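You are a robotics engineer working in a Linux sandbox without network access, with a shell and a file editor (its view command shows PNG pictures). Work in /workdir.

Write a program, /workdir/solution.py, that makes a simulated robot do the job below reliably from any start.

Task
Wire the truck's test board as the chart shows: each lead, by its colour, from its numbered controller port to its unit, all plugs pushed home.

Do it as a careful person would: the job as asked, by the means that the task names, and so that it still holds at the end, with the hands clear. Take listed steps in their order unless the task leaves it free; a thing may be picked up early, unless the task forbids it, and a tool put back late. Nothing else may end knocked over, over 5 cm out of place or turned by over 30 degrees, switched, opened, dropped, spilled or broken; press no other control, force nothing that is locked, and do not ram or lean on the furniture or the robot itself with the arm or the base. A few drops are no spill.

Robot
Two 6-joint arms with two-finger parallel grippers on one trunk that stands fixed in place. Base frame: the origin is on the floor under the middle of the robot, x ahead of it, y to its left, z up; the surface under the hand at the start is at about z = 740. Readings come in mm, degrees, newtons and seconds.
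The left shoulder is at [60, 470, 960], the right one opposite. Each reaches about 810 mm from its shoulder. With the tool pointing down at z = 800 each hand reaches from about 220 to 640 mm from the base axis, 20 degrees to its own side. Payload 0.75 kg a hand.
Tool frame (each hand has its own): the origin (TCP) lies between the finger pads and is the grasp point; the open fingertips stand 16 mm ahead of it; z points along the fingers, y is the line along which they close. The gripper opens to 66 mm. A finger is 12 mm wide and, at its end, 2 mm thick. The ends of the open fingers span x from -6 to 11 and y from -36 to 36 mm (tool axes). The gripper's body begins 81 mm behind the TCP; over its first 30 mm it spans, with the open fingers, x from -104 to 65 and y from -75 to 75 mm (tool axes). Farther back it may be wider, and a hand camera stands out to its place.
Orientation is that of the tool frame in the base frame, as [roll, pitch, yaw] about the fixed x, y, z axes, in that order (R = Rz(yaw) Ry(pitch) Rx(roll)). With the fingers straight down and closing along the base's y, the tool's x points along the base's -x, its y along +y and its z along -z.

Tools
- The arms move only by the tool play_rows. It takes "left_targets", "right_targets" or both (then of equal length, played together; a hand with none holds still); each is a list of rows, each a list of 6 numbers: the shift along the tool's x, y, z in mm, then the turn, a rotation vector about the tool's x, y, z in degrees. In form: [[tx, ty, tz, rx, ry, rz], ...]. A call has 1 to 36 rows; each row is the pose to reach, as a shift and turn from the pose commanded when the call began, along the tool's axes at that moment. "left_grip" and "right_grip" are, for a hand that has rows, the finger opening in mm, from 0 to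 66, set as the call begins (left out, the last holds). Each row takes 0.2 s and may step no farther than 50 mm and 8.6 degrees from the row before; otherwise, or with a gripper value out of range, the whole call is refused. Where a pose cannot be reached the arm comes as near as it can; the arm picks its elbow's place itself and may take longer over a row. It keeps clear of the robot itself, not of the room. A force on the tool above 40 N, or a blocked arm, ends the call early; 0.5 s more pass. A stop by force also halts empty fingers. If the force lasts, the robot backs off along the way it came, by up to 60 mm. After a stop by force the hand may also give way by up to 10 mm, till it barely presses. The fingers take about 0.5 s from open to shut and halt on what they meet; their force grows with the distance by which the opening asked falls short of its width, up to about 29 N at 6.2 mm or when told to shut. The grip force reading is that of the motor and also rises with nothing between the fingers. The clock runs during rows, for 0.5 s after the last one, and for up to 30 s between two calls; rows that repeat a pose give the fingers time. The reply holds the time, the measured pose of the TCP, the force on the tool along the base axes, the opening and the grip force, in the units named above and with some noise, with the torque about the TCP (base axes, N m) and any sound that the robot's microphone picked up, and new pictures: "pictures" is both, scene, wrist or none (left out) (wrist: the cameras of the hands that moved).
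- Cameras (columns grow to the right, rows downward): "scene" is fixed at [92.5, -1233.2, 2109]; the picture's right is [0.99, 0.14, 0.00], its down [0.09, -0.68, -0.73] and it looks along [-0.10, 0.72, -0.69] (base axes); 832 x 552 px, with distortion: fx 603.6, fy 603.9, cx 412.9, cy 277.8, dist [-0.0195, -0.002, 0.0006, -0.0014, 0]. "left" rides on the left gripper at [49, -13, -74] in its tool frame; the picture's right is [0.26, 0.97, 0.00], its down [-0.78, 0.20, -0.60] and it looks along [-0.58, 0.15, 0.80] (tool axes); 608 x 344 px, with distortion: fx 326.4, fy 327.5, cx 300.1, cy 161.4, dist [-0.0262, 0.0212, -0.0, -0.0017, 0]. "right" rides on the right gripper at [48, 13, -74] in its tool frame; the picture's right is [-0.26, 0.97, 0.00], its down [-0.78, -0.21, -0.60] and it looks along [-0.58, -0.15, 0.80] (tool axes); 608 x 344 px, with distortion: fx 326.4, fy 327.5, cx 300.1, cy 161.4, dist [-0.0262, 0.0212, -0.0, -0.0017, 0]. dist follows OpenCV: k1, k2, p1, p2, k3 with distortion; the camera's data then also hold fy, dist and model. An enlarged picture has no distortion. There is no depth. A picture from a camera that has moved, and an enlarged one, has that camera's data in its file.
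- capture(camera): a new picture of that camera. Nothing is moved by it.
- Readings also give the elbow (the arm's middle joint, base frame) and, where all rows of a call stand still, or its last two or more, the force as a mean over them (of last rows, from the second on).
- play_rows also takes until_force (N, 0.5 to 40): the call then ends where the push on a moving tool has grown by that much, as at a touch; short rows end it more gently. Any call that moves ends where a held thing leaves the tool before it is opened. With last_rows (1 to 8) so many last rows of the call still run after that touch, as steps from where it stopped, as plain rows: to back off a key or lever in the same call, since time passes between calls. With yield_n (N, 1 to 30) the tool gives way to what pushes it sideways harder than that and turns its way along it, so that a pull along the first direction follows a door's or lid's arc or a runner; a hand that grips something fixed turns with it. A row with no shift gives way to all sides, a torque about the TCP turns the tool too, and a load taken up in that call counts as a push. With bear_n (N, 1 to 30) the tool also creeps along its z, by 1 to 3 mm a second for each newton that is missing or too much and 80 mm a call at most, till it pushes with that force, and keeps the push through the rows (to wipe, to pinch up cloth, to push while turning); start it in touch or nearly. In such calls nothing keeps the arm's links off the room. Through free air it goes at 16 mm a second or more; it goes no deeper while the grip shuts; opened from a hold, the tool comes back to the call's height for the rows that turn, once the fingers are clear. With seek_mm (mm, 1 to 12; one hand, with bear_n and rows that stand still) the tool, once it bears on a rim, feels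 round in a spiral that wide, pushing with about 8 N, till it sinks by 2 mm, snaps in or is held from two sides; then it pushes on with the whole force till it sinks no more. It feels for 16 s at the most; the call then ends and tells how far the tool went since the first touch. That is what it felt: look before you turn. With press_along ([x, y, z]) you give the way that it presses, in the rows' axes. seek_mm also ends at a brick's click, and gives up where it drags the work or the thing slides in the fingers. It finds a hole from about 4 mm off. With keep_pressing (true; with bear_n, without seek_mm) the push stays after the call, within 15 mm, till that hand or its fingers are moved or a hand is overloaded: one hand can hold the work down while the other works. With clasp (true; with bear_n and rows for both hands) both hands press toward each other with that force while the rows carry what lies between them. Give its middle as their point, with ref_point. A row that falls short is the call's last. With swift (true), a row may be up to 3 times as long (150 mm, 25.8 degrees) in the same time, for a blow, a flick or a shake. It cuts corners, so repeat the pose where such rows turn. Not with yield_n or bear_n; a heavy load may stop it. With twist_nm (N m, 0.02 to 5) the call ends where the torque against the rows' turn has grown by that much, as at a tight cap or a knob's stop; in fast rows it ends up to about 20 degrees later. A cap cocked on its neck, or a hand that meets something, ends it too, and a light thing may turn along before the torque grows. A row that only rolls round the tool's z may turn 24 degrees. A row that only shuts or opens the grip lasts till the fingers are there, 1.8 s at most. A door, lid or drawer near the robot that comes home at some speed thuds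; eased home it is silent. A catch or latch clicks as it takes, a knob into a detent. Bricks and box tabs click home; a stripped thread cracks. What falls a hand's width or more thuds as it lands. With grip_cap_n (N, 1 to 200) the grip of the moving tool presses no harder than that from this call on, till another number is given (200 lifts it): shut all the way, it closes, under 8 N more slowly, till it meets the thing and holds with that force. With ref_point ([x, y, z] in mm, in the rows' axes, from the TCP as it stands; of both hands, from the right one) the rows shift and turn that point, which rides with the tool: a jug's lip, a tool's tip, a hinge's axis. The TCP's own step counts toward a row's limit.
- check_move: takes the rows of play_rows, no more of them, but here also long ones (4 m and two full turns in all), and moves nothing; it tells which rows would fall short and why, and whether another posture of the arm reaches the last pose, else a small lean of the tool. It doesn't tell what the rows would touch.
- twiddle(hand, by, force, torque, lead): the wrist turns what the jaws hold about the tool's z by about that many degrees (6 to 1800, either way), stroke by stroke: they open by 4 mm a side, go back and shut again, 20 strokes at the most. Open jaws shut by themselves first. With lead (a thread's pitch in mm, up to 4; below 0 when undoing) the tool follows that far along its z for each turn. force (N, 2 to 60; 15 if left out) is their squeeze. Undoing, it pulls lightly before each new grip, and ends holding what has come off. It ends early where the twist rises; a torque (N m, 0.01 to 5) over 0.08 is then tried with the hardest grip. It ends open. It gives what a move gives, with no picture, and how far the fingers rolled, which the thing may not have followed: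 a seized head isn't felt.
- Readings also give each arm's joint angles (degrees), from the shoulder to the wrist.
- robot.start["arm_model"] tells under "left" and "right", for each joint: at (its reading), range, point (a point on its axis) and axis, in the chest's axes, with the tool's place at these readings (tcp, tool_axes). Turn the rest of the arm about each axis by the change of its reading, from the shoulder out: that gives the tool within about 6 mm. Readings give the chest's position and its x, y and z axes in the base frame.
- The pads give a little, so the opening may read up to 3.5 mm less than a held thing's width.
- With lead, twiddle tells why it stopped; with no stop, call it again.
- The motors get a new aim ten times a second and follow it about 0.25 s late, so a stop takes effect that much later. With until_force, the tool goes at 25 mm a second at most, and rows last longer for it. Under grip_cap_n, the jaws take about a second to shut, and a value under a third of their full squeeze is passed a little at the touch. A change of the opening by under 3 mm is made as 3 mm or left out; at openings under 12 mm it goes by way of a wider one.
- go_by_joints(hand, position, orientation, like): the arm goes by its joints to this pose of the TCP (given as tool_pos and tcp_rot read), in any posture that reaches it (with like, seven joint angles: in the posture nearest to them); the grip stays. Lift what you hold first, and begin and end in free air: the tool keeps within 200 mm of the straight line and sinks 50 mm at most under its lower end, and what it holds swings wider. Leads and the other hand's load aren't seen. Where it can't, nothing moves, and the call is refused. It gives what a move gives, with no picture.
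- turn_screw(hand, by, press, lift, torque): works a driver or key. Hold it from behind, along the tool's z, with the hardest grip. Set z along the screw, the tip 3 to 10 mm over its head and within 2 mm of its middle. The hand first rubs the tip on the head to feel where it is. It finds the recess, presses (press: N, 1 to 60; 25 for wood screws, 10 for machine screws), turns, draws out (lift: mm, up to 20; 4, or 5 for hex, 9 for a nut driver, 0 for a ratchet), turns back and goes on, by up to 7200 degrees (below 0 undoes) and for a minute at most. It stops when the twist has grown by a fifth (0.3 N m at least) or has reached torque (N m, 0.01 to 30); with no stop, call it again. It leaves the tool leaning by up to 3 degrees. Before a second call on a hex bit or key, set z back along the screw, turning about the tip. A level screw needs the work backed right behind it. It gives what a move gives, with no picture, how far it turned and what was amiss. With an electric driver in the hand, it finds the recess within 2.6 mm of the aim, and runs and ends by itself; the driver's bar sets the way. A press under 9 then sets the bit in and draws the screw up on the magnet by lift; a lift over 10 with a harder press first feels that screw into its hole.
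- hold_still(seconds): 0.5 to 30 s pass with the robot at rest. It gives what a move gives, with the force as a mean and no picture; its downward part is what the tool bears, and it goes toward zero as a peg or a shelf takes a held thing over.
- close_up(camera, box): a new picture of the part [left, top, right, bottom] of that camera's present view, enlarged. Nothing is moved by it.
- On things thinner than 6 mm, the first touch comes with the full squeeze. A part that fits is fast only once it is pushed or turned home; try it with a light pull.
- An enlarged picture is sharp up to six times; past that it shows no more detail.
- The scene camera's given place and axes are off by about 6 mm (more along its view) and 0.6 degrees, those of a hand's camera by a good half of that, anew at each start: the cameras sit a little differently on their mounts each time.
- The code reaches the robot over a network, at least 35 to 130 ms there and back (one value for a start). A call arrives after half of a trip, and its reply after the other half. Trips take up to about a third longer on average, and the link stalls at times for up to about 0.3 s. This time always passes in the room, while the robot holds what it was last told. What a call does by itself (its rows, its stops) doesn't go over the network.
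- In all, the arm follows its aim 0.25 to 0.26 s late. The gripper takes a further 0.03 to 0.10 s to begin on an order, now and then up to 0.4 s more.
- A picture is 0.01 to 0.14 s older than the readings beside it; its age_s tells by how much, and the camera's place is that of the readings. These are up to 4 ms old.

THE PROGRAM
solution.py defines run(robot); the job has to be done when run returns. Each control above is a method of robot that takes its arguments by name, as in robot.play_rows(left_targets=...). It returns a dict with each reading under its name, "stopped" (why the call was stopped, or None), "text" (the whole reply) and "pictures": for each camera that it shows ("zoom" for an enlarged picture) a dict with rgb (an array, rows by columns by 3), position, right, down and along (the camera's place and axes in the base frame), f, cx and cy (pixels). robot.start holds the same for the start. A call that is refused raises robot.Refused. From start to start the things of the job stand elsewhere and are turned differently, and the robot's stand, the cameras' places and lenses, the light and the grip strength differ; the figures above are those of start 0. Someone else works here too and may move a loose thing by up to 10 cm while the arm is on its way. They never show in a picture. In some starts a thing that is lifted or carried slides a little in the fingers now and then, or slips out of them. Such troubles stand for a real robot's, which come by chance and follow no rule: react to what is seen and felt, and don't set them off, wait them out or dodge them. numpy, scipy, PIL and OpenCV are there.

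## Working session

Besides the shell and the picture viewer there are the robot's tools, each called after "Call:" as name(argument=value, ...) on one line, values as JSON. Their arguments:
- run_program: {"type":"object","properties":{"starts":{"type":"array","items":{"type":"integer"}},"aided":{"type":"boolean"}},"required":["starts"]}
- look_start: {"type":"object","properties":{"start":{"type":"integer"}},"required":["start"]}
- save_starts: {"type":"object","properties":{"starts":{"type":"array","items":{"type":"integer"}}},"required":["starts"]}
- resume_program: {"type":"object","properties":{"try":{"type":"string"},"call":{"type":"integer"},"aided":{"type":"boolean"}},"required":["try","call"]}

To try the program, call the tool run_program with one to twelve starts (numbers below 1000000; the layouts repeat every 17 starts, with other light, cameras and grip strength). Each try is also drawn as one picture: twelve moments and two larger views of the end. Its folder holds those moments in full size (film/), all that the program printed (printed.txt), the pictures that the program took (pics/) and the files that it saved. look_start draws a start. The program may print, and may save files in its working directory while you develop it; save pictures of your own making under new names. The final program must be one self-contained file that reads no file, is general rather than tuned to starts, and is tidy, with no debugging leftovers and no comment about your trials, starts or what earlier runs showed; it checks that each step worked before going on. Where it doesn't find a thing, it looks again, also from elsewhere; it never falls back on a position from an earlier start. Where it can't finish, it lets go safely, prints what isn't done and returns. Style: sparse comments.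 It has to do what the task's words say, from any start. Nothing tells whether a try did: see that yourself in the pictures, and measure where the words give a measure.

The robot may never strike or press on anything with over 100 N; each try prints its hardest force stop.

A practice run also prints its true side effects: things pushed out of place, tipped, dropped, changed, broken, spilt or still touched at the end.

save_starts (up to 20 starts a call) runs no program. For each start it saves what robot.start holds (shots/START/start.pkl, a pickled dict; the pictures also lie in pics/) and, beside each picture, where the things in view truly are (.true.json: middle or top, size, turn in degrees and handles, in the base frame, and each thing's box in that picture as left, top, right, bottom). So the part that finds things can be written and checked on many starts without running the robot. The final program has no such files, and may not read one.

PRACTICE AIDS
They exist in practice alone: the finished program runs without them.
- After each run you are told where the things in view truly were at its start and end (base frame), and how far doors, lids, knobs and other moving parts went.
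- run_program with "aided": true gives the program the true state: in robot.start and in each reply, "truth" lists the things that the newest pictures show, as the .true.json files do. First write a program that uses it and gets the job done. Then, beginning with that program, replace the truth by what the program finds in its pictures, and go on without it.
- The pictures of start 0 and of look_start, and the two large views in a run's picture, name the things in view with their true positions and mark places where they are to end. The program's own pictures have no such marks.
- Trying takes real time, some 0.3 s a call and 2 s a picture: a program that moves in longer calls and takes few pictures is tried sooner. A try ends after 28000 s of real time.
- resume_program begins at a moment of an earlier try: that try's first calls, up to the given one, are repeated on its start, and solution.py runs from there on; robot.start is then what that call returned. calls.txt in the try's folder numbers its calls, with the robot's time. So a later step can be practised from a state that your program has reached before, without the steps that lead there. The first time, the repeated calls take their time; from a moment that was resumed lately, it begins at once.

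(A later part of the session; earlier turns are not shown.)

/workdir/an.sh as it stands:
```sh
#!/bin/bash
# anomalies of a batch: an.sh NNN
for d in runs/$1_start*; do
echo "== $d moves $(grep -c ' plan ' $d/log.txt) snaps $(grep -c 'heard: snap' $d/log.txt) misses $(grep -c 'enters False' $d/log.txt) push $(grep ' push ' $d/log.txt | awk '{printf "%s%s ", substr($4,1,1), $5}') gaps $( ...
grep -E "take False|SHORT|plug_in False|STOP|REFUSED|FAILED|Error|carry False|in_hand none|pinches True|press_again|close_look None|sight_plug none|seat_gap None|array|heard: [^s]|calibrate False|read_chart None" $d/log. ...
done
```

Call:
run_program(starts=[49,50,51,52,53,54,55,56,57,58,63,64])

```text
start 49: the program ran to its end; ended at 915 s after 485 calls; force stops 0; side effects: none; picture: runs/031_start49/film.png
truly, at the start (base frame, mm): orange lead middle [334.0, 215.0, 743.0]; orange plug middle [349.0, 387.0, 746.0], turned -86.0 degrees; orange plug middle [316.0, 43.0, 746.0], turned -114.0 degrees; yellow lead middle [280.0, 140.0, 743.0]; yellow plug middle [271.0, 313.0, 746.0], turned -77.0 degrees; yellow plug middle [288.0, -32.0, 746.0], turned -106.0 degrees; red lead middle [382.0, 196.0, 743.0]; red plug middle [385.0, 369.0, 746.0], turned -67.0 degrees; red plug middle [377.0, 24.0, 746.0], turned -119.0 degrees; blue lead middle [360.0, 93.0, 743.0]; blue plug middle [350.0, 266.0, 746.0], turned -71.0 degrees; blue plug middle [367.0, -79.0, 746.0], turned -104.0 degrees; test board middle [494.0, 126.0, 768.0], turned -87.0 degrees; printed battery cover middle [380.0, 460.0, 749.0], turned -85.0 degrees; spares box right front ear middle [325.0, 537.0, 741.0], turned to -0.0 degrees (shut 90.0, open 0.0); spares box right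 side middle [414.0, 537.0, 741.0], turned to -0.0 degrees (shut 90.0, open 0.0)
truly, at the end (base frame, mm): orange lead middle [467.0, 208.0, 814.0]; orange plug middle [477.0, 107.0, 786.0], turned -14.0 degrees; orange plug middle [456.0, 339.0, 784.0], turned -146.0 degrees; yellow lead middle [492.0, 243.0, 865.0]; yellow plug middle [460.0, 254.0, 785.0], turned 14.0 degrees; yellow plug middle [474.0, 179.0, 787.0], turned 169.0 degrees; red lead middle [501.0, -4.0, 830.0]; red plug middle [473.0, -6.0, 784.0], turned -9.0 degrees; red plug middle [479.0, 71.0, 787.0], turned -101.0 degrees; blue lead middle [484.0, 26.0, 853.0]; blue plug middle [475.0, 143.0, 787.0], turned -11.0 degrees; blue plug middle [477.0, -91.0, 785.0], turned -164.0 degrees; trailer wheel middle [465.0, -506.0, 790.0], turned -90.0 degrees; printed battery cover middle [380.0, 460.0, 749.0], turned -85.0 degrees; spares box right front ear middle [325.0, 537.0, 741.0], turned to -0.0 degrees (shut 90.0, open 0.0); spares box right side middle [414.0, 537.0, 741.0], turned to -0.0 degrees (shut 90.0, open 0.0)
truly, parts that move: spares box right front ear turns from 90 (shut) to 0 (open) degrees: -0 at the start, -0 to -0 on the way, -0 at the end; spares box right side turns from 90 (shut) to 0 (open) degrees: -0 at the start, -0 to -0 on the way, -0 at the end; spares box front wall turns from 90 (shut) to 0 (open) degrees: -0 at the start, -0 to -0 on the way, -0 at the end; spares box right back ear turns from 90 (shut) to 0 (open) degrees: 0 at the start, 0 to 0 on the way, 0 at the end; spares box inner wall turns from 90 (shut) to 0 (open) degrees: -0 at the start, -0 to -0 on the way, -0 at the end
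8 seated 1006s cpu 47s

start 50: the program ran to its end; ended at 880 s after 491 calls; force stops 0; side effects: none; picture: runs/031_start50/film.png
truly, at the start (base frame, mm): orange lead middle [292.0, 40.0, 743.0]; orange plug middle [293.0, 213.0, 746.0], turned -80.0 degrees; orange plug middle [290.0, -132.0, 746.0], turned -110.0 degrees; yellow lead middle [253.0, 17.0, 743.0]; yellow plug middle [259.0, -156.0, 746.0], turned -107.0 degrees; red lead middle [368.0, 1.0, 743.0]; red plug middle [377.0, 173.0, 746.0], turned -69.0 degrees; red plug middle [356.0, -172.0, 746.0], turned -122.0 degrees; blue lead middle [323.0, -117.0, 743.0]; blue plug middle [337.0, 55.0, 746.0], turned -76.0 degrees; blue plug middle [307.0, -289.0, 746.0], turned -112.0 degrees; test board middle [512.0, -61.0, 768.0], turned -97.0 degrees; printed battery cover middle [380.0, 310.0, 749.0], turned -85.0 degrees; spares box right front ear middle [325.0, 387.0, 741.0], turned to -0.0 degrees (shut 90.0, open 0.0); spares box right side middle [414.0, 387.0, 741.0], turned to -0.0 degrees (shut 90.0, open 0.0); spares box right back ear middle [502.0, 387.0, 741.0], turned to 0.0 degrees (shut 90.0, open 0.0)
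truly, at the end (base frame, mm): orange lead middle [510.0, 46.0, 850.0]; orange plug middle [509.0, 156.0, 785.0], turned 80.0 degrees; orange plug middle [493.0, -77.0, 787.0], turned -171.0 degrees; yellow lead middle [501.0, 64.0, 868.0]; yellow plug middle [499.0, 72.0, 785.0], turned 69.0 degrees; yellow plug middle [501.0, -5.0, 786.0], turned -171.0 degrees; red lead middle [497.0, -127.0, 868.0]; red plug middle [488.0, -112.0, 787.0], turned 99.0 degrees; red plug middle [470.0, -187.0, 785.0], turned -175.0 degrees; blue lead middle [461.0, -165.0, 824.0]; blue plug middle [460.0, -271.0, 785.0], turned -9.0 degrees; blue plug middle [496.0, -41.0, 786.0], turned -172.0 degrees; spares box front wall middle [324.0, 500.0, 741.0], turned to -0.0 degrees (shut 90.0, open 0.0); spares box wall top middle [295.0, 500.0, 741.0], turned to -0.0 degrees (shut 90.0, open 0.0); spares box inner wall middle [266.0, 500.0, 741.0], turned to -0.0 degrees (shut 90.0, open 0.0); spares box right front ear middle [325.0, 387.0, 741.0], turned to -0.0 degrees (shut 90.0, open 0.0)
truly, parts that move: spares box right front ear turns from 90 (shut) to 0 (open) degrees: -0 at the start, -0 to -0 on the way, -0 at the end; spares box right side turns from 90 (shut) to 0 (open) degrees: -0 at the start, -0 to -0 on the way, -0 at the end; spares box right back ear turns from 90 (shut) to 0 (open) degrees: 0 at the start, 0 to 0 on the way, 0 at the end; spares box front wall turns from 90 (shut) to 0 (open) degrees: -0 at the start, -0 to -0 on the way, -0 at the end; spares box inner wall turns from 90 (shut) to 0 (open) degrees: -0 at the start, -0 to -0 on the way, -0 at the end; spares box wall top turns from 90 (shut) to 0 (open) degrees: -0 at the start, -0 to -0 on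 the way, -0 at the end
8 seated 949s cpu 52s

start 51: the program ran to its end; ended at 875 s after 474 calls; force stops 0; side effects: none; picture: runs/031_start51/film.png
truly, at the start (base frame, mm): orange lead middle [363.0, 22.0, 743.0]; orange plug middle [376.0, 194.0, 746.0], turned -84.0 degrees; orange plug middle [351.0, -150.0, 746.0], turned -107.0 degrees; yellow lead middle [277.0, 9.0, 743.0]; yellow plug middle [273.0, 182.0, 746.0], turned -79.0 degrees; yellow plug middle [279.0, -164.0, 746.0], turned -108.0 degrees; red lead middle [428.0, 51.0, 743.0]; red plug middle [444.0, 223.0, 746.0], turned -70.0 degrees; red plug middle [411.0, -121.0, 746.0], turned -125.0 degrees; blue lead middle [378.0, -67.0, 743.0]; blue plug middle [408.0, 103.0, 746.0], turned -67.0 degrees; blue plug middle [338.0, -234.0, 746.0], turned -127.0 degrees; printed battery cover middle [430.0, 360.0, 749.0], turned -85.0 degrees; test board middle [572.0, -1.0, 768.0], turned -95.0 degrees; spares box right front ear middle [375.0, 437.0, 741.0], turned to -0.0 degrees (shut 90.0, open 0.0); spares box right side middle [464.0, 437.0, 741.0], turned to -0.0 degrees (shut 90.0, open 0.0)
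truly, at the end (base frame, mm): orange lead middle [560.0, 106.0, 851.0]; orange plug middle [564.0, 216.0, 785.0], turned -7.0 degrees; orange plug middle [553.0, -17.0, 786.0], turned -172.0 degrees; yellow lead middle [540.0, 141.0, 822.0]; yellow plug middle [559.0, 54.0, 787.0], turned 71.0 degrees; yellow plug middle [557.0, 131.0, 785.0], turned 160.0 degrees; red lead middle [554.0, -104.0, 874.0]; red plug middle [549.0, -53.0, 786.0], turned -32.0 degrees; red plug middle [532.0, -128.0, 784.0], turned -171.0 degrees; blue lead middle [544.0, -105.0, 852.0]; blue plug middle [556.0, 18.0, 787.0], turned -19.0 degrees; blue plug middle [524.0, -213.0, 785.0], turned 88.0 degrees; spares box right front ear middle [375.0, 437.0, 741.0], turned to -0.0 degrees (shut 90.0, open 0.0); spares box inner wall middle [316.0, 550.0, 741.0], turned to -0.0 degrees (shut 90.0, open 0.0); spares box wall top middle [345.0, 550.0, 741.0], turned to -0.0 degrees (shut 90.0, open 0.0); spares box front wall middle [375.0, 550.0, 741.0], turned to -0.0 degrees (shut 90.0, open 0.0)
truly, parts that move: spares box right front ear turns from 90 (shut) to 0 (open) degrees: -0 at the start, -0 to -0 on the way, -0 at the end; spares box right side turns from 90 (shut) to 0 (open) degrees: -0 at the start, -0 to -0 on the way, -0 at the end; spares box right back ear turns from 90 (shut) to 0 (open) degrees: 0 at the start, 0 to 0 on the way, 0 at the end; spares box right lid wing turns from 90 (shut) to 0 (open) degrees: 0 at the start, 0 to 0 on the way, 0 at the end; spares box inner wall turns from 90 (shut) to 0 (open) degrees: -0 at the start, -0 to -0 on the way, -0 at the end; spares box wall top turns from 90 (shut) to 0 (open) degrees: -0 at the start, -0 to -0 on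 the way, -0 at the end; spares box front wall turns from 90 (shut) to 0 (open) degrees: -0 at the start, -0 to -0 on the way, -0 at the end
8 seated 1000s cpu 49s

start 52: the program ran to its end; ended at 881 s after 492 calls; force stops 0; side effects: none; picture: runs/031_start52/film.png
truly, at the start (base frame, mm): orange lead middle [303.0, 84.0, 743.0]; orange plug middle [324.0, -86.0, 746.0], turned -87.0 degrees; yellow plug middle [321.0, 248.0, 746.0], turned -89.0 degrees; red lead middle [386.0, 24.0, 743.0]; red plug middle [370.0, 196.0, 746.0], turned -60.0 degrees; red plug middle [400.0, -148.0, 746.0], turned -113.0 degrees; blue lead middle [298.0, -17.0, 747.0]; blue plug middle [323.0, 155.0, 746.0], turned -35.0 degrees; printed battery cover middle [380.0, 410.0, 749.0], turned -85.0 degrees; test board middle [516.0, 96.0, 768.0], turned -90.0 degrees; spares box right side middle [414.0, 487.0, 741.0], turned to -0.0 degrees (shut 90.0, open 0.0); spares box right front ear middle [325.0, 487.0, 741.0], turned to -0.0 degrees (shut 90.0, open 0.0); spares box right back ear middle [502.0, 487.0, 741.0], turned to 0.0 degrees (shut 90.0, open 0.0); spares box right lid wing middle [592.0, 497.0, 741.0], turned to 0.0 degrees (shut 90.0, open 0.0); wiring chart middle [757.0, 132.0, 873.0], turned -101.0 degrees; spares box middle [414.0, 600.0, 741.0], turned -90.0 degrees
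truly, at the end (base frame, mm): orange lead middle [488.0, 200.0, 852.0]; orange plug middle [486.0, 311.0, 785.0], turned 8.0 degrees; orange plug middle [498.0, 78.0, 787.0], turned 166.0 degrees; yellow lead middle [512.0, 160.0, 865.0]; yellow plug middle [487.0, 226.0, 785.0], turned -13.0 degrees; yellow plug middle [498.0, 150.0, 787.0], turned 76.0 degrees; red lead middle [510.0, 15.0, 874.0]; red plug middle [499.0, 42.0, 787.0], turned -14.0 degrees; red plug middle [489.0, -34.0, 785.0], turned -165.0 degrees; blue lead middle [500.0, 0.0, 853.0]; blue plug middle [498.0, 114.0, 787.0], turned 167.0 degrees; blue plug middle [490.0, -119.0, 785.0], turned 106.0 degrees; printed battery cover middle [380.0, 410.0, 749.0], turned -85.0 degrees; spares box right front ear middle [325.0, 487.0, 741.0], turned to -0.0 degrees (shut 90.0, open 0.0); trailer wheel middle [465.0, -556.0, 790.0], turned -90.0 degrees; spares box right side middle [414.0, 487.0, 741.0], turned to -0.0 degrees (shut 90.0, open 0.0)
truly, parts that move: spares box right side turns from 90 (shut) to 0 (open) degrees: -0 at the start, -0 to -0 on the way, -0 at the end; spares box right front ear turns from 90 (shut) to 0 (open) degrees: -0 at the start, -0 to -0 on the way, -0 at the end; spares box right back ear turns from 90 (shut) to 0 (open) degrees: 0 at the start, 0 to 0 on the way, 0 at the end; spares box right lid wing turns from 90 (shut) to 0 (open) degrees: 0 at the start, 0 to 0 on the way, 0 at the end; spares box front wall turns from 90 (shut) to 0 (open) degrees: -0 at the start, -0 to -0 on the way, -0 at the end; spares box back wall turns from 90 (shut) to 0 (open) degrees: -0 at the start, -0 to -0 on the way, -0 at the end; spares box inner wall turns from 90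 (shut) to 0 (open) degrees: -0 at the start, -0 to -0 on the way, -0 at the end
8 seated 1002s cpu 49s

start 53: the program ran to its end; ended at 933 s after 488 calls; force stops 0; side effects: none; picture: runs/031_start53/film.png
truly, at the start (base frame, mm): orange lead middle [356.0, 6.0, 743.0]; orange plug middle [344.0, 178.0, 746.0], turned -77.0 degrees; orange plug middle [370.0, -166.0, 746.0], turned -106.0 degrees; yellow lead middle [277.0, -58.0, 743.0]; yellow plug middle [255.0, 113.0, 746.0], turned -73.0 degrees; yellow plug middle [297.0, -230.0, 746.0], turned -102.0 degrees; red lead middle [374.0, 64.0, 743.0]; red plug middle [370.0, 237.0, 746.0], turned -35.0 degrees; red plug middle [378.0, -109.0, 746.0], turned -131.0 degrees; blue lead middle [339.0, -66.0, 743.0]; blue plug middle [341.0, 107.0, 746.0], turned -71.0 degrees; blue plug middle [334.0, -239.0, 746.0], turned -109.0 degrees; test board middle [494.0, 33.0, 768.0], turned -91.0 degrees; printed battery cover middle [380.0, 360.0, 749.0], turned -85.0 degrees
truly, at the end (base frame, mm): orange lead middle [480.0, 135.0, 852.0]; orange plug middle [472.0, 249.0, 784.0], turned 20.0 degrees; orange plug middle [475.0, 16.0, 787.0], turned -165.0 degrees; yellow lead middle [485.0, 155.0, 868.0]; yellow plug middle [469.0, 164.0, 785.0], turned -5.0 degrees; yellow plug middle [477.0, 87.0, 787.0], turned -156.0 degrees; red lead middle [491.0, -60.0, 867.0]; red plug middle [473.0, -20.0, 787.0], turned -16.0 degrees; red plug middle [461.0, -96.0, 785.0], turned -166.0 degrees; blue lead middle [450.0, -73.0, 828.0]; blue plug middle [459.0, -181.0, 784.0], turned 11.0 degrees; blue plug middle [475.0, 51.0, 787.0], turned -156.0 degrees; spares box right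 front ear middle [325.0, 437.0, 741.0], turned to -0.0 degrees (shut 90.0, open 0.0); printed battery cover middle [380.0, 360.0, 749.0], turned -85.0 degrees; spares box front wall middle [325.0, 550.0, 741.0], turned to -0.0 degrees (shut 90.0, open 0.0); spares box inner wall middle [266.0, 550.0, 741.0], turned to -0.0 degrees (shut 90.0, open 0.0)
truly, parts that move: spares box right front ear turns from 90 (shut) to 0 (open) degrees: -0 at the start, -0 to -0 on the way, -0 at the end; spares box right side turns from 90 (shut) to 0 (open) degrees: -0 at the start, -0 to -0 on the way, -0 at the end; spares box right back ear turns from 90 (shut) to 0 (open) degrees: 0 at the start, 0 to 0 on the way, 0 at the end; spares box front wall turns from 90 (shut) to 0 (open) degrees: -0 at the start, -0 to -0 on the way, -0 at the end; spares box inner wall turns from 90 (shut) to 0 (open) degrees: -0 at the start, -0 to -0 on the way, -0 at the end; spares box wall top turns from 90 (shut) to 0 (open) degrees: -0 at the start, -0 to -0 on the way, -0 at the end
8 seated 1001s cpu 49s

start 54: the program ran to its end; ended at 1234 s after 626 calls; force stops 0; side effects: none; picture: runs/031_start54/film.png
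truly, at the start (base frame, mm): orange lead middle [343.0, 144.0, 743.0]; orange plug middle [333.0, 316.0, 746.0], turned -77.0 degrees; orange plug middle [352.0, -29.0, 746.0], turned -106.0 degrees; yellow lead middle [325.0, -37.0, 743.0]; yellow plug middle [299.0, 134.0, 746.0], turned -72.0 degrees; yellow plug middle [349.0, -208.0, 746.0], turned -101.0 degrees; red lead middle [408.0, 74.0, 743.0]; red plug middle [371.0, 241.0, 746.0], turned -38.0 degrees; red plug middle [450.0, -93.0, 746.0], turned -80.0 degrees; blue lead middle [419.0, -77.0, 743.0]; blue plug middle [452.0, 92.0, 746.0], turned -83.0 degrees; blue plug middle [384.0, -246.0, 746.0], turned -111.0 degrees; test board middle [555.0, 52.0, 768.0], turned -89.0 degrees; printed battery cover middle [430.0, 360.0, 749.0], turned -85.0 degrees; spares box right front ear middle [375.0, 437.0, 741.0], turned to -0.0 degrees (shut 90.0, open 0.0); spares box right side middle [464.0, 437.0, 741.0], turned to -0.0 degrees (shut 90.0, open 0.0)
truly, at the end (base frame, mm): orange lead middle [543.0, 155.0, 849.0]; orange plug middle [523.0, 265.0, 784.0], turned 9.0 degrees; orange plug middle [536.0, 32.0, 787.0], turned 166.0 degrees; yellow lead middle [522.0, 167.0, 871.0]; yellow plug middle [524.0, 180.0, 785.0], turned -14.0 degrees; yellow plug middle [535.0, 104.0, 787.0], turned -142.0 degrees; red lead middle [545.0, 9.0, 816.0]; red plug middle [527.0, -80.0, 785.0], turned 55.0 degrees; red plug middle [537.0, -4.0, 786.0], turned 166.0 degrees; blue lead middle [510.0, -37.0, 834.0]; blue plug middle [528.0, -165.0, 785.0], turned 94.0 degrees; blue plug middle [536.0, 68.0, 786.0], turned -153.0 degrees; spares box right front ear middle [375.0, 437.0, 741.0], turned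 to -0.0 degrees (shut 90.0, open 0.0); spares box inner wall middle [316.0, 550.0, 741.0], turned to -0.0 degrees (shut 90.0, open 0.0); spares box wall top middle [345.0, 550.0, 741.0], turned to -0.0 degrees (shut 90.0, open 0.0); spares box front wall middle [375.0, 550.0, 741.0], turned to -0.0 degrees (shut 90.0, open 0.0)
truly, parts that move: spares box right front ear turns from 90 (shut) to 0 (open) degrees: -0 at the start, -0 to -0 on the way, -0 at the end; spares box right side turns from 90 (shut) to 0 (open) degrees: -0 at the start, -0 to -0 on the way, -0 at the end; spares box right back ear turns from 90 (shut) to 0 (open) degrees: 0 at the start, 0 to 0 on the way, 0 at the end; spares box inner wall turns from 90 (shut) to 0 (open) degrees: -0 at the start, -0 to -0 on the way, -0 at the end; spares box front wall turns from 90 (shut) to 0 (open) degrees: -0 at the start, -0 to -0 on the way, -0 at the end; spares box wall top turns from 90 (shut) to 0 (open) degrees: -0 at the start, -0 to -0 on the way, -0 at the end
8 seated 1252s cpu 61s

start 55: the program ran to its end; ended at 903 s after 497 calls; force stops 0; side effects: none; picture: runs/031_start55/film.png
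truly, at the start (base frame, mm): orange lead middle [340.0, 28.0, 743.0]; orange plug middle [290.0, 194.0, 746.0], turned -68.0 degrees; orange plug middle [385.0, -139.0, 746.0], turned -75.0 degrees; yellow lead middle [312.0, 50.0, 744.0]; yellow plug middle [329.0, 219.0, 746.0], turned -67.0 degrees; yellow plug middle [299.0, -120.0, 746.0], turned -152.0 degrees; red lead middle [350.0, 94.0, 743.0]; red plug middle [358.0, 265.0, 746.0], turned -36.0 degrees; red plug middle [304.0, -69.0, 746.0], turned -155.0 degrees; blue lead middle [373.0, -41.0, 743.0]; blue plug middle [367.0, 131.0, 746.0], turned -71.0 degrees; blue plug middle [369.0, -213.0, 746.0], turned -105.0 degrees; printed battery cover middle [380.0, 410.0, 749.0], turned -85.0 degrees; test board middle [501.0, 75.0, 768.0], turned -87.0 degrees; spares box right side middle [414.0, 487.0, 741.0], turned to -0.0 degrees (shut 90.0, open 0.0); spares box right front ear middle [325.0, 487.0, 741.0], turned to -0.0 degrees (shut 90.0, open 0.0)
truly, at the end (base frame, mm): orange lead middle [479.0, 179.0, 851.0]; orange plug middle [462.0, 288.0, 785.0], turned 11.0 degrees; yellow lead middle [492.0, 180.0, 870.0]; yellow plug middle [466.0, 204.0, 785.0], turned -1.0 degrees; yellow plug middle [479.0, 128.0, 787.0], turned 167.0 degrees; red lead middle [495.0, -26.0, 875.0]; red plug middle [485.0, 21.0, 786.0], turned -12.0 degrees; red plug middle [478.0, -56.0, 785.0], turned -162.0 degrees; blue lead middle [484.0, -25.0, 850.0]; blue plug middle [480.0, 92.0, 787.0], turned 76.0 degrees; blue plug middle [482.0, -141.0, 785.0], turned 107.0 degrees; spares box right front ear middle [325.0, 487.0, 741.0], turned to -0.0 degrees (shut 90.0, open 0.0); trailer wheel middle [465.0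, -556.0, 790.0], turned -90.0 degrees; spares box right side middle [414.0, 487.0, 741.0], turned to -0.0 degrees (shut 90.0, open 0.0); spares box front wall middle [325.0, 600.0, 741.0], turned to -0.0 degrees (shut 90.0, open 0.0); spares box wall top middle [295.0, 600.0, 741.0], turned to -0.0 degrees (shut 90.0, open 0.0)
truly, parts that move: spares box right side turns from 90 (shut) to 0 (open) degrees: -0 at the start, -0 to -0 on the way, -0 at the end; spares box right front ear turns from 90 (shut) to 0 (open) degrees: -0 at the start, -0 to -0 on the way, -0 at the end; spares box front wall turns from 90 (shut) to 0 (open) degrees: -0 at the start, -0 to -0 on the way, -0 at the end; spares box right back ear turns from 90 (shut) to 0 (open) degrees: 0 at the start, 0 to 0 on the way, 0 at the end; spares box wall top turns from 90 (shut) to 0 (open) degrees: -0 at the start, -0 to -0 on the way, -0 at the end
8 seated 980s cpu 50s

start 56: the program ran to its end; ended at 1042 s after 545 calls; force stops 0; side effects: none; picture: runs/031_start56/film.png
truly, at the start (base frame, mm): orange lead middle [325.0, 30.0, 743.0]; orange plug middle [336.0, 203.0, 746.0], turned -80.0 degrees; orange plug middle [311.0, -142.0, 746.0], turned -95.0 degrees; yellow lead middle [314.0, -46.0, 743.0]; yellow plug middle [311.0, 127.0, 746.0], turned -73.0 degrees; red lead middle [397.0, 10.0, 743.0]; red plug middle [383.0, 182.0, 746.0], turned -61.0 degrees; red plug middle [409.0, -162.0, 746.0], turned -114.0 degrees; blue lead middle [387.0, -119.0, 743.0]; blue plug middle [366.0, 52.0, 746.0], turned -63.0 degrees; blue plug middle [407.0, -291.0, 746.0], turned -101.0 degrees; printed battery cover middle [430.0, 310.0, 749.0], turned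 -85.0 degrees; test board middle [558.0, -62.0, 768.0], turned -92.0 degrees; spares box right front ear middle [375.0, 387.0, 741.0], turned to -0.0 degrees (shut 90.0, open 0.0); spares box right side middle [464.0, 387.0, 741.0], turned to -0.0 degrees (shut 90.0, open 0.0); spares box right back ear middle [552.0, 387.0, 741.0], turned to 0.0 degrees (shut 90.0, open 0.0)
truly, at the end (base frame, mm): orange lead middle [549.0, 39.0, 829.0]; orange plug middle [537.0, 154.0, 785.0], turned 74.0 degrees; yellow lead middle [531.0, -22.0, 819.0]; yellow plug middle [475.0, 28.0, 749.0], turned -167.0 degrees; red lead middle [539.0, -102.0, 833.0]; red plug middle [526.0, -191.0, 785.0], turned 103.0 degrees; red plug middle [539.0, -115.0, 786.0], turned -167.0 degrees; blue lead middle [537.0, -170.0, 825.0]; blue plug middle [523.0, -275.0, 785.0], turned -3.0 degrees; spares box inner wall middle [316.0, 500.0, 741.0], turned to -0.0 degrees (shut 90.0, open 0.0); spares box wall top middle [345.0, 500.0, 741.0], turned to -0.0 degrees (shut 90.0, open 0.0); spares box front wall middle [374.0, 500.0, 741.0], turned to -0.0 degrees (shut 90.0, open 0.0); spares box right front ear middle [375.0, 387.0, 741.0], turned to -0.0 degrees (shut 90.0, open 0.0); spares box middle [464.0, 500.0, 741.0], turned -90.0 degrees; spares box right side middle [464.0, 387.0, 741.0], turned to -0.0 degrees (shut 90.0, open 0.0); printed battery cover middle [430.0, 310.0, 749.0], turned -85.0 degrees
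truly, parts that move: spares box right front ear turns from 90 (shut) to 0 (open) degrees: -0 at the start, -0 to -0 on the way, -0 at the end; spares box right side turns from 90 (shut) to 0 (open) degrees: -0 at the start, -0 to -0 on the way, -0 at the end; spares box right back ear turns from 90 (shut) to 0 (open) degrees: 0 at the start, 0 to 0 on the way, 0 at the end; spares box right lid wing turns from 90 (shut) to 0 (open) degrees: 0 at the start, 0 to 0 on the way, 0 at the end; spares box inner wall turns from 90 (shut) to 0 (open) degrees: -0 at the start, -0 to -0 on the way, -0 at the end; spares box wall top turns from 90 (shut) to 0 (open) degrees: -0 at the start, -0 to -0 on the way, -0 at the end; spares box front wall turns from 90 (shut) to 0 (open) degrees: -0 at the start, -0 to -0 on the way, -0 at the end
Not done: the yellow lead is not home in the green unit
7 seated 1122s cpu 58s

start 57: the program ran to its end; ended at 862 s after 479 calls; force stops 0; side effects: none; picture: runs/031_start57/film.png
truly, at the start (base frame, mm): orange lead middle [297.0, 43.0, 743.0]; orange plug middle [294.0, 216.0, 746.0], turned 100.0 degrees; orange plug middle [305.0, -130.0, 746.0], turned 96.0 degrees; yellow lead middle [317.0, 111.0, 743.0]; yellow plug middle [323.0, 284.0, 746.0], turned 66.0 degrees; yellow plug middle [314.0, -62.0, 746.0], turned 145.0 degrees; red lead middle [387.0, 57.0, 743.0]; red plug middle [386.0, 230.0, 746.0], turned -65.0 degrees; red plug middle [385.0, -115.0, 746.0], turned -119.0 degrees; blue lead middle [342.0, 21.0, 743.0]; blue plug middle [331.0, 193.0, 746.0], turned -69.0 degrees; blue plug middle [353.0, -152.0, 746.0], turned -108.0 degrees; test board middle [515.0, 54.0, 768.0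], turned -83.0 degrees; printed battery cover middle [380.0, 410.0, 749.0], turned -85.0 degrees
truly, at the end (base frame, mm): orange lead middle [466.0, 159.0, 828.0]; orange plug middle [498.0, 34.0, 786.0], turned -10.0 degrees; orange plug middle [461.0, 264.0, 785.0], turned -176.0 degrees; yellow lead middle [499.0, 124.0, 871.0]; yellow plug middle [471.0, 180.0, 785.0], turned -6.0 degrees; yellow plug middle [490.0, 105.0, 786.0], turned 172.0 degrees; red lead middle [538.0, -49.0, 863.0]; red plug middle [502.0, -2.0, 786.0], turned -9.0 degrees; red plug middle [501.0, -79.0, 785.0], turned -159.0 degrees; blue lead middle [517.0, -54.0, 846.0]; blue plug middle [494.0, 70.0, 786.0], turned -7.0 degrees; blue plug middle [511.0, -163.0, 785.0], turned 100.0 degrees; spares box right front ear middle [325.0, 487.0, 741.0], turned to -0.0 degrees (shut 90.0, open 0.0); printed battery cover middle [380.0, 410.0, 749.0], turned -85.0 degrees; trailer wheel middle [465.0, -556.0, 790.0], turned -90.0 degrees; spares box right side middle [414.0, 487.0, 741.0], turned to -0.0 degrees (shut 90.0, open 0.0)
truly, parts that move: spares box right side turns from 90 (shut) to 0 (open) degrees: -0 at the start, -0 to -0 on the way, -0 at the end; spares box right front ear turns from 90 (shut) to 0 (open) degrees: -0 at the start, -0 to -0 on the way, -0 at the end; spares box front wall turns from 90 (shut) to 0 (open) degrees: -0 at the start, -0 to -0 on the way, -0 at the end; spares box inner wall turns from 90 (shut) to 0 (open) degrees: -0 at the start, -0 to -0 on the way, -0 at the end; spares box right back ear turns from 90 (shut) to 0 (open) degrees: 0 at the start, 0 to 0 on the way, 0 at the end
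8 seated 935s cpu 48s

start 58: the program ran to its end; ended at 915 s after 517 calls; force stops 0; side effects: none; picture: runs/031_start58/film.png
truly, at the start (base frame, mm): orange lead middle [264.0, 136.0, 743.0]; orange plug middle [237.0, 306.0, 746.0], turned -76.0 degrees; orange plug middle [285.0, -35.0, 746.0], turned -88.0 degrees; yellow lead middle [266.0, 16.0, 743.0]; yellow plug middle [279.0, -156.0, 746.0], turned -131.0 degrees; red lead middle [345.0, 161.0, 743.0]; red plug middle [360.0, -11.0, 746.0], turned -113.0 degrees; blue lead middle [405.0, 25.0, 743.0]; blue plug middle [409.0, 198.0, 746.0], turned -73.0 degrees; blue plug middle [399.0, -147.0, 746.0], turned -108.0 degrees; printed battery cover middle [380.0, 460.0, 749.0], turned -85.0 degrees; test board middle [528.0, 91.0, 768.0], turned -85.0 degrees; spares box right side middle [414.0, 537.0, 741.0], turned to -0.0 degrees (shut 90.0, open 0.0); spares box right front ear middle [325.0, 537.0, 741.0], turned to -0.0 degrees (shut 90.0, open 0.0); spares box right back ear middle [502.0, 537.0, 741.0], turned to 0.0 degrees (shut 90.0, open 0.0); spares box right lid wing middle [592.0, 548.0, 741.0], turned to 0.0 degrees (shut 90.0, open 0.0)
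truly, at the end (base frame, mm): orange lead middle [508.0, 196.0, 849.0]; orange plug middle [482.0, 303.0, 785.0], turned 12.0 degrees; orange plug middle [511.0, 72.0, 787.0], turned 171.0 degrees; yellow lead middle [474.0, 227.0, 818.0]; yellow plug middle [505.0, 144.0, 787.0], turned 81.0 degrees; yellow plug middle [489.0, 219.0, 785.0], turned 171.0 degrees; red lead middle [527.0, -14.0, 874.0]; red plug middle [514.0, 36.0, 787.0], turned -9.0 degrees; red plug middle [511.0, -41.0, 785.0], turned -159.0 degrees; blue lead middle [520.0, -13.0, 852.0]; blue plug middle [508.0, 108.0, 787.0], turned -8.0 degrees; blue plug middle [517.0, -126.0, 784.0], turned -173.0 degrees; trailer wheel middle [465.0, -506.0, 790.0], turned -90.0 degrees; printed battery cover middle [380.0, 460.0, 749.0], turned -85.0 degrees; spares box right front ear middle [325.0, 537.0, 741.0], turned to -0.0 degrees (shut 90.0, open 0.0); spares box right side middle [414.0, 537.0, 741.0], turned to -0.0 degrees (shut 90.0, open 0.0)
truly, parts that move: spares box right side turns from 90 (shut) to 0 (open) degrees: -0 at the start, -0 to -0 on the way, -0 at the end; spares box right front ear turns from 90 (shut) to 0 (open) degrees: -0 at the start, -0 to -0 on the way, -0 at the end; spares box right back ear turns from 90 (shut) to 0 (open) degrees: 0 at the start, 0 to 0 on the way, 0 at the end; spares box right lid wing turns from 90 (shut) to 0 (open) degrees: 0 at the start, 0 to 0 on the way, 0 at the end; spares box front wall turns from 90 (shut) to 0 (open) degrees: -0 at the start, -0 to -0 on the way, -0 at the end; spares box wall top turns from 90 (shut) to 0 (open) degrees: -0 at the start, -0 to -0 on the way, -0 at the end; spares box inner wall turns from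 90 (shut) to 0 (open) degrees: -0 at the start, -0 to -0 on the way, -0 at the end
8 seated 1084s cpu 50s

start 63: the program ran to its end; ended at 878 s after 483 calls; force stops 0; side effects: none; picture: runs/031_start63/film.png
truly, at the start (base frame, mm): orange lead middle [360.0, 3.0, 743.0]; orange plug middle [378.0, 174.0, 746.0], turned -87.0 degrees; orange plug middle [341.0, -169.0, 746.0], turned -115.0 degrees; yellow lead middle [286.0, -25.0, 743.0]; yellow plug middle [292.0, 147.0, 746.0], turned -82.0 degrees; yellow plug middle [278.0, -198.0, 746.0], turned -112.0 degrees; red lead middle [430.0, 128.0, 744.0]; red plug middle [406.0, 299.0, 746.0], turned -35.0 degrees; red plug middle [442.0, -43.0, 746.0], turned -78.0 degrees; blue lead middle [431.0, -16.0, 743.0]; blue plug middle [444.0, 156.0, 746.0], turned 32.0 degrees; blue plug middle [428.0, -188.0, 746.0], turned -120.0 degrees; printed battery cover middle [430.0, 360.0, 749.0], turned -85.0 degrees; test board middle [561.0, -10.0, 768.0], turned -89.0 degrees; spares box right front ear middle [375.0, 437.0, 741.0], turned to -0.0 degrees (shut 90.0, open 0.0); spares box right side middle [464.0, 437.0, 741.0], turned to -0.0 degrees (shut 90.0, open 0.0)
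truly, at the end (base frame, mm): orange lead middle [541.0, 94.0, 852.0]; orange plug middle [528.0, 204.0, 785.0], turned -3.0 degrees; orange plug middle [542.0, -29.0, 787.0], turned -163.0 degrees; yellow lead middle [544.0, 109.0, 870.0]; yellow plug middle [530.0, 120.0, 785.0], turned -15.0 degrees; yellow plug middle [541.0, 43.0, 787.0], turned -151.0 degrees; red lead middle [545.0, -139.0, 848.0]; red plug middle [543.0, -65.0, 787.0], turned -25.0 degrees; red plug middle [534.0, -141.0, 785.0], turned 14.0 degrees; blue lead middle [544.0, -112.0, 852.0]; blue plug middle [542.0, 7.0, 787.0], turned -14.0 degrees; blue plug middle [535.0, -226.0, 785.0], turned 173.0 degrees; spares box right front ear middle [375.0, 437.0, 741.0], turned to -0.0 degrees (shut 90.0, open 0.0); spares box inner wall middle [316.0, 550.0, 741.0], turned to -0.0 degrees (shut 90.0, open 0.0); spares box front wall middle [375.0, 550.0, 741.0], turned to -0.0 degrees (shut 90.0, open 0.0); printed battery cover middle [430.0, 360.0, 749.0], turned -85.0 degrees
truly, parts that move: spares box right front ear turns from 90 (shut) to 0 (open) degrees: -0 at the start, -0 to -0 on the way, -0 at the end; spares box right side turns from 90 (shut) to 0 (open) degrees: -0 at the start, -0 to -0 on the way, -0 at the end; spares box right back ear turns from 90 (shut) to 0 (open) degrees: 0 at the start, 0 to 0 on the way, 0 at the end; spares box inner wall turns from 90 (shut) to 0 (open) degrees: -0 at the start, -0 to -0 on the way, -0 at the end; spares box front wall turns from 90 (shut) to 0 (open) degrees: -0 at the start, -0 to -0 on the way, -0 at the end; spares box wall top turns from 90 (shut) to 0 (open) degrees: -0 at the start, -0 to -0 on the way, -0 at the end
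8 seated 1019s cpu 48s

start 64: the program ran to its end; ended at 977 s after 512 calls; force stops 0; side effects: none; picture: runs/031_start64/film.png
truly, at the start (base frame, mm): orange lead middle [253.0, 130.0, 743.0]; orange plug middle [237.0, 302.0, 746.0], turned -75.0 degrees; orange plug middle [267.0, -42.0, 746.0], turned -104.0 degrees; yellow lead middle [280.0, 57.0, 743.0]; yellow plug middle [265.0, 229.0, 746.0], turned -75.0 degrees; yellow plug middle [293.0, -115.0, 746.0], turned -105.0 degrees; red lead middle [378.0, 159.0, 743.0]; red plug middle [385.0, 332.0, 746.0], turned -68.0 degrees; red plug middle [369.0, -13.0, 746.0], turned -121.0 degrees; blue lead middle [350.0, 18.0, 743.0]; blue plug middle [331.0, 190.0, 746.0], turned -64.0 degrees; blue plug middle [368.0, -154.0, 746.0], turned -101.0 degrees; printed battery cover middle [380.0, 410.0, 749.0], turned -85.0 degrees; test board middle [522.0, 38.0, 768.0], turned -91.0 degrees; spares box right side middle [414.0, 487.0, 741.0], turned to -0.0 degrees (shut 90.0, open 0.0); spares box right front ear middle [325.0, 487.0, 741.0], turned to -0.0 degrees (shut 90.0, open 0.0)
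truly, at the end (base frame, mm): orange lead middle [504.0, 145.0, 849.0]; orange plug middle [495.0, 253.0, 785.0], turned 88.0 degrees; orange plug middle [503.0, 20.0, 787.0], turned 165.0 degrees; yellow lead middle [519.0, 155.0, 867.0]; yellow plug middle [495.0, 169.0, 785.0], turned -3.0 degrees; yellow plug middle [504.0, 92.0, 787.0], turned 164.0 degrees; red lead middle [510.0, -52.0, 873.0]; red plug middle [503.0, -16.0, 786.0], turned -16.0 degrees; red plug middle [492.0, -92.0, 785.0], turned -166.0 degrees; blue lead middle [504.0, -55.0, 852.0]; blue plug middle [504.0, 56.0, 787.0], turned 73.0 degrees; blue plug middle [492.0, -177.0, 785.0], turned -176.0 degrees; printed battery cover middle [380.0, 410.0, 749.0], turned -85.0 degrees; spares box right front ear middle [325.0, 487.0, 741.0], turned to -0.0 degrees (shut 90.0, open 0.0); trailer wheel middle [465.0, -556.0, 790.0], turned -90.0 degrees; spares box right side middle [414.0, 487.0, 741.0], turned to -0.0 degrees (shut 90.0, open 0.0)
truly, parts that move: spares box right side turns from 90 (shut) to 0 (open) degrees: -0 at the start, -0 to -0 on the way, -0 at the end; spares box right front ear turns from 90 (shut) to 0 (open) degrees: -0 at the start, -0 to -0 on the way, -0 at the end; spares box front wall turns from 90 (shut) to 0 (open) degrees: -0 at the start, -0 to -0 on the way, -0 at the end; spares box right back ear turns from 90 (shut) to 0 (open) degrees: 0 at the start, 0 to 0 on the way, 0 at the end
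8 seated 1014s cpu 54s
```

```bash
cd /workdir && ./an.sh 031 2>&1 | cut -c1-220 | tail -70
```

```text
== runs/031_start49 moves 8 snaps 8 misses 0 push T18 T18 T18 T18 T18 T18 T18 T18  gaps 0.8 0.2 0.3 0.1 -0.0 0.4 -0.2 0.1 
== runs/031_start50 moves 9 snaps 8 misses 0 push T18 T18 T18 T18 T18 T18 T18 T18  gaps -0.0 0.2 0.4 0.2 -0.0 0.1 -0.0 0.6 
[367 v101] plan 29.1 r yellow(257,-156,746 -88 s0.82) (14, 25, 0) ->(array([ 305., -156.]), -80); 89
== runs/031_start51 moves 8 snaps 8 misses 0 push T18 T18 T14 T14 T18 T18 T18 T18  gaps 0.1 -0.6 -0.2 -0.3 0.5 0.5 0.4 -0.1 
== runs/031_start52 moves 8 snaps 8 misses 1 push T18 T18 T22 T18 T18 T18 T18 T18  gaps 0.3 0.1 0.3 0.1 0.3 0.0 0.3 -0.5 
== runs/031_start53 moves 8 snaps 8 misses 0 push T18 T18 T18 T18 T18 T18 T18 T18  gaps 0.3 -0.0 0.2 0.2 -0.1 0.2 0.2 0.1 
== runs/031_start54 moves 15 snaps 8 misses 0 push T18 T18 T18 T18 T18 T18 T14 T18  gaps -0.2 -0.2 0.0 0.0 0.0 0.3 0.0 0.2 
[54 v24] read_chart None
[62 v26] read_chart None
[66 v27] read_chart None
SHORT 337 right hand out of reach, approached as far as the arm can: row 1 (row 1: joint 2 at its end (1 is at
[445 v117] plan -12.8 l blue(402,203,746 143 s0.84) (14, 0, 0) ->(array([283., -17.]), -160); 31
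[463 v120] plan -14.3 l blue(346,39,745 -143 s0.83) (14, 0, 0) ->(array([283., -17.]), -160); 102
[479 v123] plan -12.0 r blue(337,34,746 -145 s0.80) (-14, 0, 0) ->(array([330., -99.]), -140); 116
[497 v126] plan -15.1 r blue(358,-36,746 -126 s0.83) (0, 0, 0) ->(array([330., -99.]), -140); 140
[513 v129] plan -10.9 l blue(353,-42,746 -128 s0.83) (14, 0, 0) ->(array([283., -17.]), -160); 145
[531 v132] plan -14.5 l blue(322,22,745 -146 s0.84) (14, 0, 0) ->(array([283., -17.]), -160); 104
[547 v135] plan -12.3 r blue(323,21,745 -146 s0.81) (0, 0, 0) ->(array([303., -60.]), -150); 104
== runs/031_start55 moves 8 snaps 8 misses 0 push T18 T18 T18 T18 T18 T18 T18 T18  gaps 0.6 0.4 -0.1 0.2 -0.1 0.1 -0.0 0.3 
[54 v24] read_chart None
[62 v26] read_chart None
[66 v27] read_chart None
== runs/031_start56 moves 15 snaps 7 misses 0 push T18 T18 T14 T18 T18 T18 T14  gaps 
[219 v68] plan -15.0 l red(394,127,745 124 s0.80) (0, 0, 0) ->(array([287., -19.]), 160); 118
[386 v105] plan 12.4 r yellow(484,-85,755 167 s0.69) (-14, 0, 0) ->(array([ 381., -277.]), -90); 55
[451 v119] plan -8.6 l yellow(472,25,745 125 s0.83) (-28, 25, 0) ->(array([309., 132.]), 150); 29
[456 v120] close_look None 0.27/13 
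[457 v120] take False
[463 v122] plan -2.6 l yellow(472,25,745 125 s0.87) (-28, 25, 0) ->(array([309., 132.]), 150); 29
[475 v124] take False
== runs/031_start57 moves 8 snaps 8 misses 0 push T18 T18 T18 T18 T18 T18 T18 T14  gaps 0.7 0.5 -0.0 -0.2 0.0 0.1 -0.2 0.2 
== runs/031_start58 moves 9 snaps 8 misses 3 push T18 T18 T18 T18 T18 T18 T18 T18  gaps 0.4 -0.3 0.5 0.3 0.2 0.7 0.3 0.2 0.2 
[455 v114] take False
== runs/031_start63 moves 8 snaps 8 misses 1 push T18 T18 T18 T18 T18 T18 T18 T18  gaps -0.4 0.0 0.2 0.6 0.3 0.3 0.0 0.5 
== runs/031_start64 moves 9 snaps 8 misses 0 push T18 T18 T18 T18 T18 T18 T18 T18  gaps 0.2 0.3 0.2 -0.2 0.4 0.6 -0.2 -0.5 
[374 v103] plan 32.6 r orange(262,-40,743 -85 s0.87) (-14, 0, 0) ->(array([297., -74.]), -80); 62
```

```bash
cd /workdir && cat lg.sh; ./lg.sh 031_start56 | cut -c1-230 | tail -90
```

```text
#!/bin/bash
# brief log: lg.sh RUN [extra regex]
d=$(ls -d runs/$1* | head -1)
grep -E "plan|take|enter|push|seat_gap|lay_down|resting|STOP|REFUSED|FAILED|heard|Error|calibrate|carry False|watch False|in_hand none|inspect|press_home${2:+|$2}" $d/log.txt | cut -c1-${W:-150}
[52 v23] calibrate True [-1.32  0.24 -0.1   2.34  0.62 -1.98] [-0.82 -0.17  1.74  0.13 -0.24 -0.48] [ 1.05  0.63 -0.57 -1.53 -1.38 -0.33] [ 0.8  -1.4 
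[76 v35] plan 8.1 r blue(366,54,745 98 s0.92) (28,) ->purple; 67
[86 v38] take True
[104 v41] enters True [-0.9  0.2 -5. ]
  call 106 heard: snap
[108 v41] push True 18
[113 v42] seat_gap -0.3 0.86/143 0.87/89 0.91/90 0.81/75 0.37/37 
[121 v44] plan -24.9 r blue(416,-380,745 -175 s0.69) (28,) ->2; 54
[131 v47] take True
[149 v50] enters True [-0.8  0.3 -3.4]
  call 151 heard: snap
[153 v50] push True 18
[158 v51] seat_gap -0.2 0.81/199 0.82/91 0.82/91 0.83/91 0.40/43 
[176 v60] plan 14.6 r red(411,-158,744 -85 s0.90) (28,) ->4; 47
[188 v63] take True
[206 v66] enters True [-0.   0.6 -4.5]
  call 207 heard: snap
[209 v66] push True 14
[214 v67] seat_gap -0.3 0.86/246 0.87/94 0.89/98 0.87/95 0.48/53 
[219 v68] plan -15.0 l red(394,127,745 124 s0.80) (0, 0, 0) ->(array([287., -19.]), 160); 118
[230 v70] take True
[235 v70] lay_down
[237 v71] plan -24.8 r red(285,-22,745 176 s0.84) (28,) ->red; 35
[249 v74] take True
[268 v77] enters True [ 0.2  0.2 -3.3]
  call 270 heard: snap
[272 v77] push True 18
[277 v78] seat_gap -0.9 0.85/212 0.65/70 0.65/70 0.62/67 0.39/42 
[295 v87] plan 16.7 r orange(313,-139,745 -95 s0.89) (28,) ->3; 39
[311 v92] take True
[328 v95] enters True [-0.3  0.5 -3.6]
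  call 330 heard: snap
[332 v95] push True 18
[337 v96] seat_gap -0.3 0.77/222 0.92/80 0.91/79 0.89/71 0.53/47 
[342 v97] plan -24.6 l orange(368,148,745 136 s0.85) (28,) ->blue; 8
[354 v100] take True
[372 v103] enters True [-0.8 -0.1 -4.3]
  call 374 heard: snap
[376 v103] push True 18
[381 v104] seat_gap -0.0 0.98/98 0.74/82 0.80/85 0.52/57 0.28/30 
[386 v105] plan 12.4 r yellow(484,-85,755 167 s0.69) (-14, 0, 0) ->(array([ 381., -277.]), -90); 55
[401 v109] take True
[405 v109] lay_down
[410 v111] plan 21.5 r yellow(393,-237,745 -155 s0.90) (17,) ->1; 2
[420 v114] take True
[438 v117] enters True [-1.1  0.  -4.9]
  call 439 heard: snap
[441 v117] push True 14
[446 v118] seat_gap -0.7 0.82/222 0.94/102 0.94/101 0.94/99 0.54/58 
[451 v119] plan -8.6 l yellow(472,25,745 125 s0.83) (-28, 25, 0) ->(array([309., 132.]), 150); 29
[457 v120] take False
[459 v121] plan 0
[463 v122] plan -2.6 l yellow(472,25,745 125 s0.87) (-28, 25, 0) ->(array([309., 132.]), 150); 29
[475 v124] take False
[477 v125] plan 0
[481 v126] plan 0
[543 v150] plan 0
```

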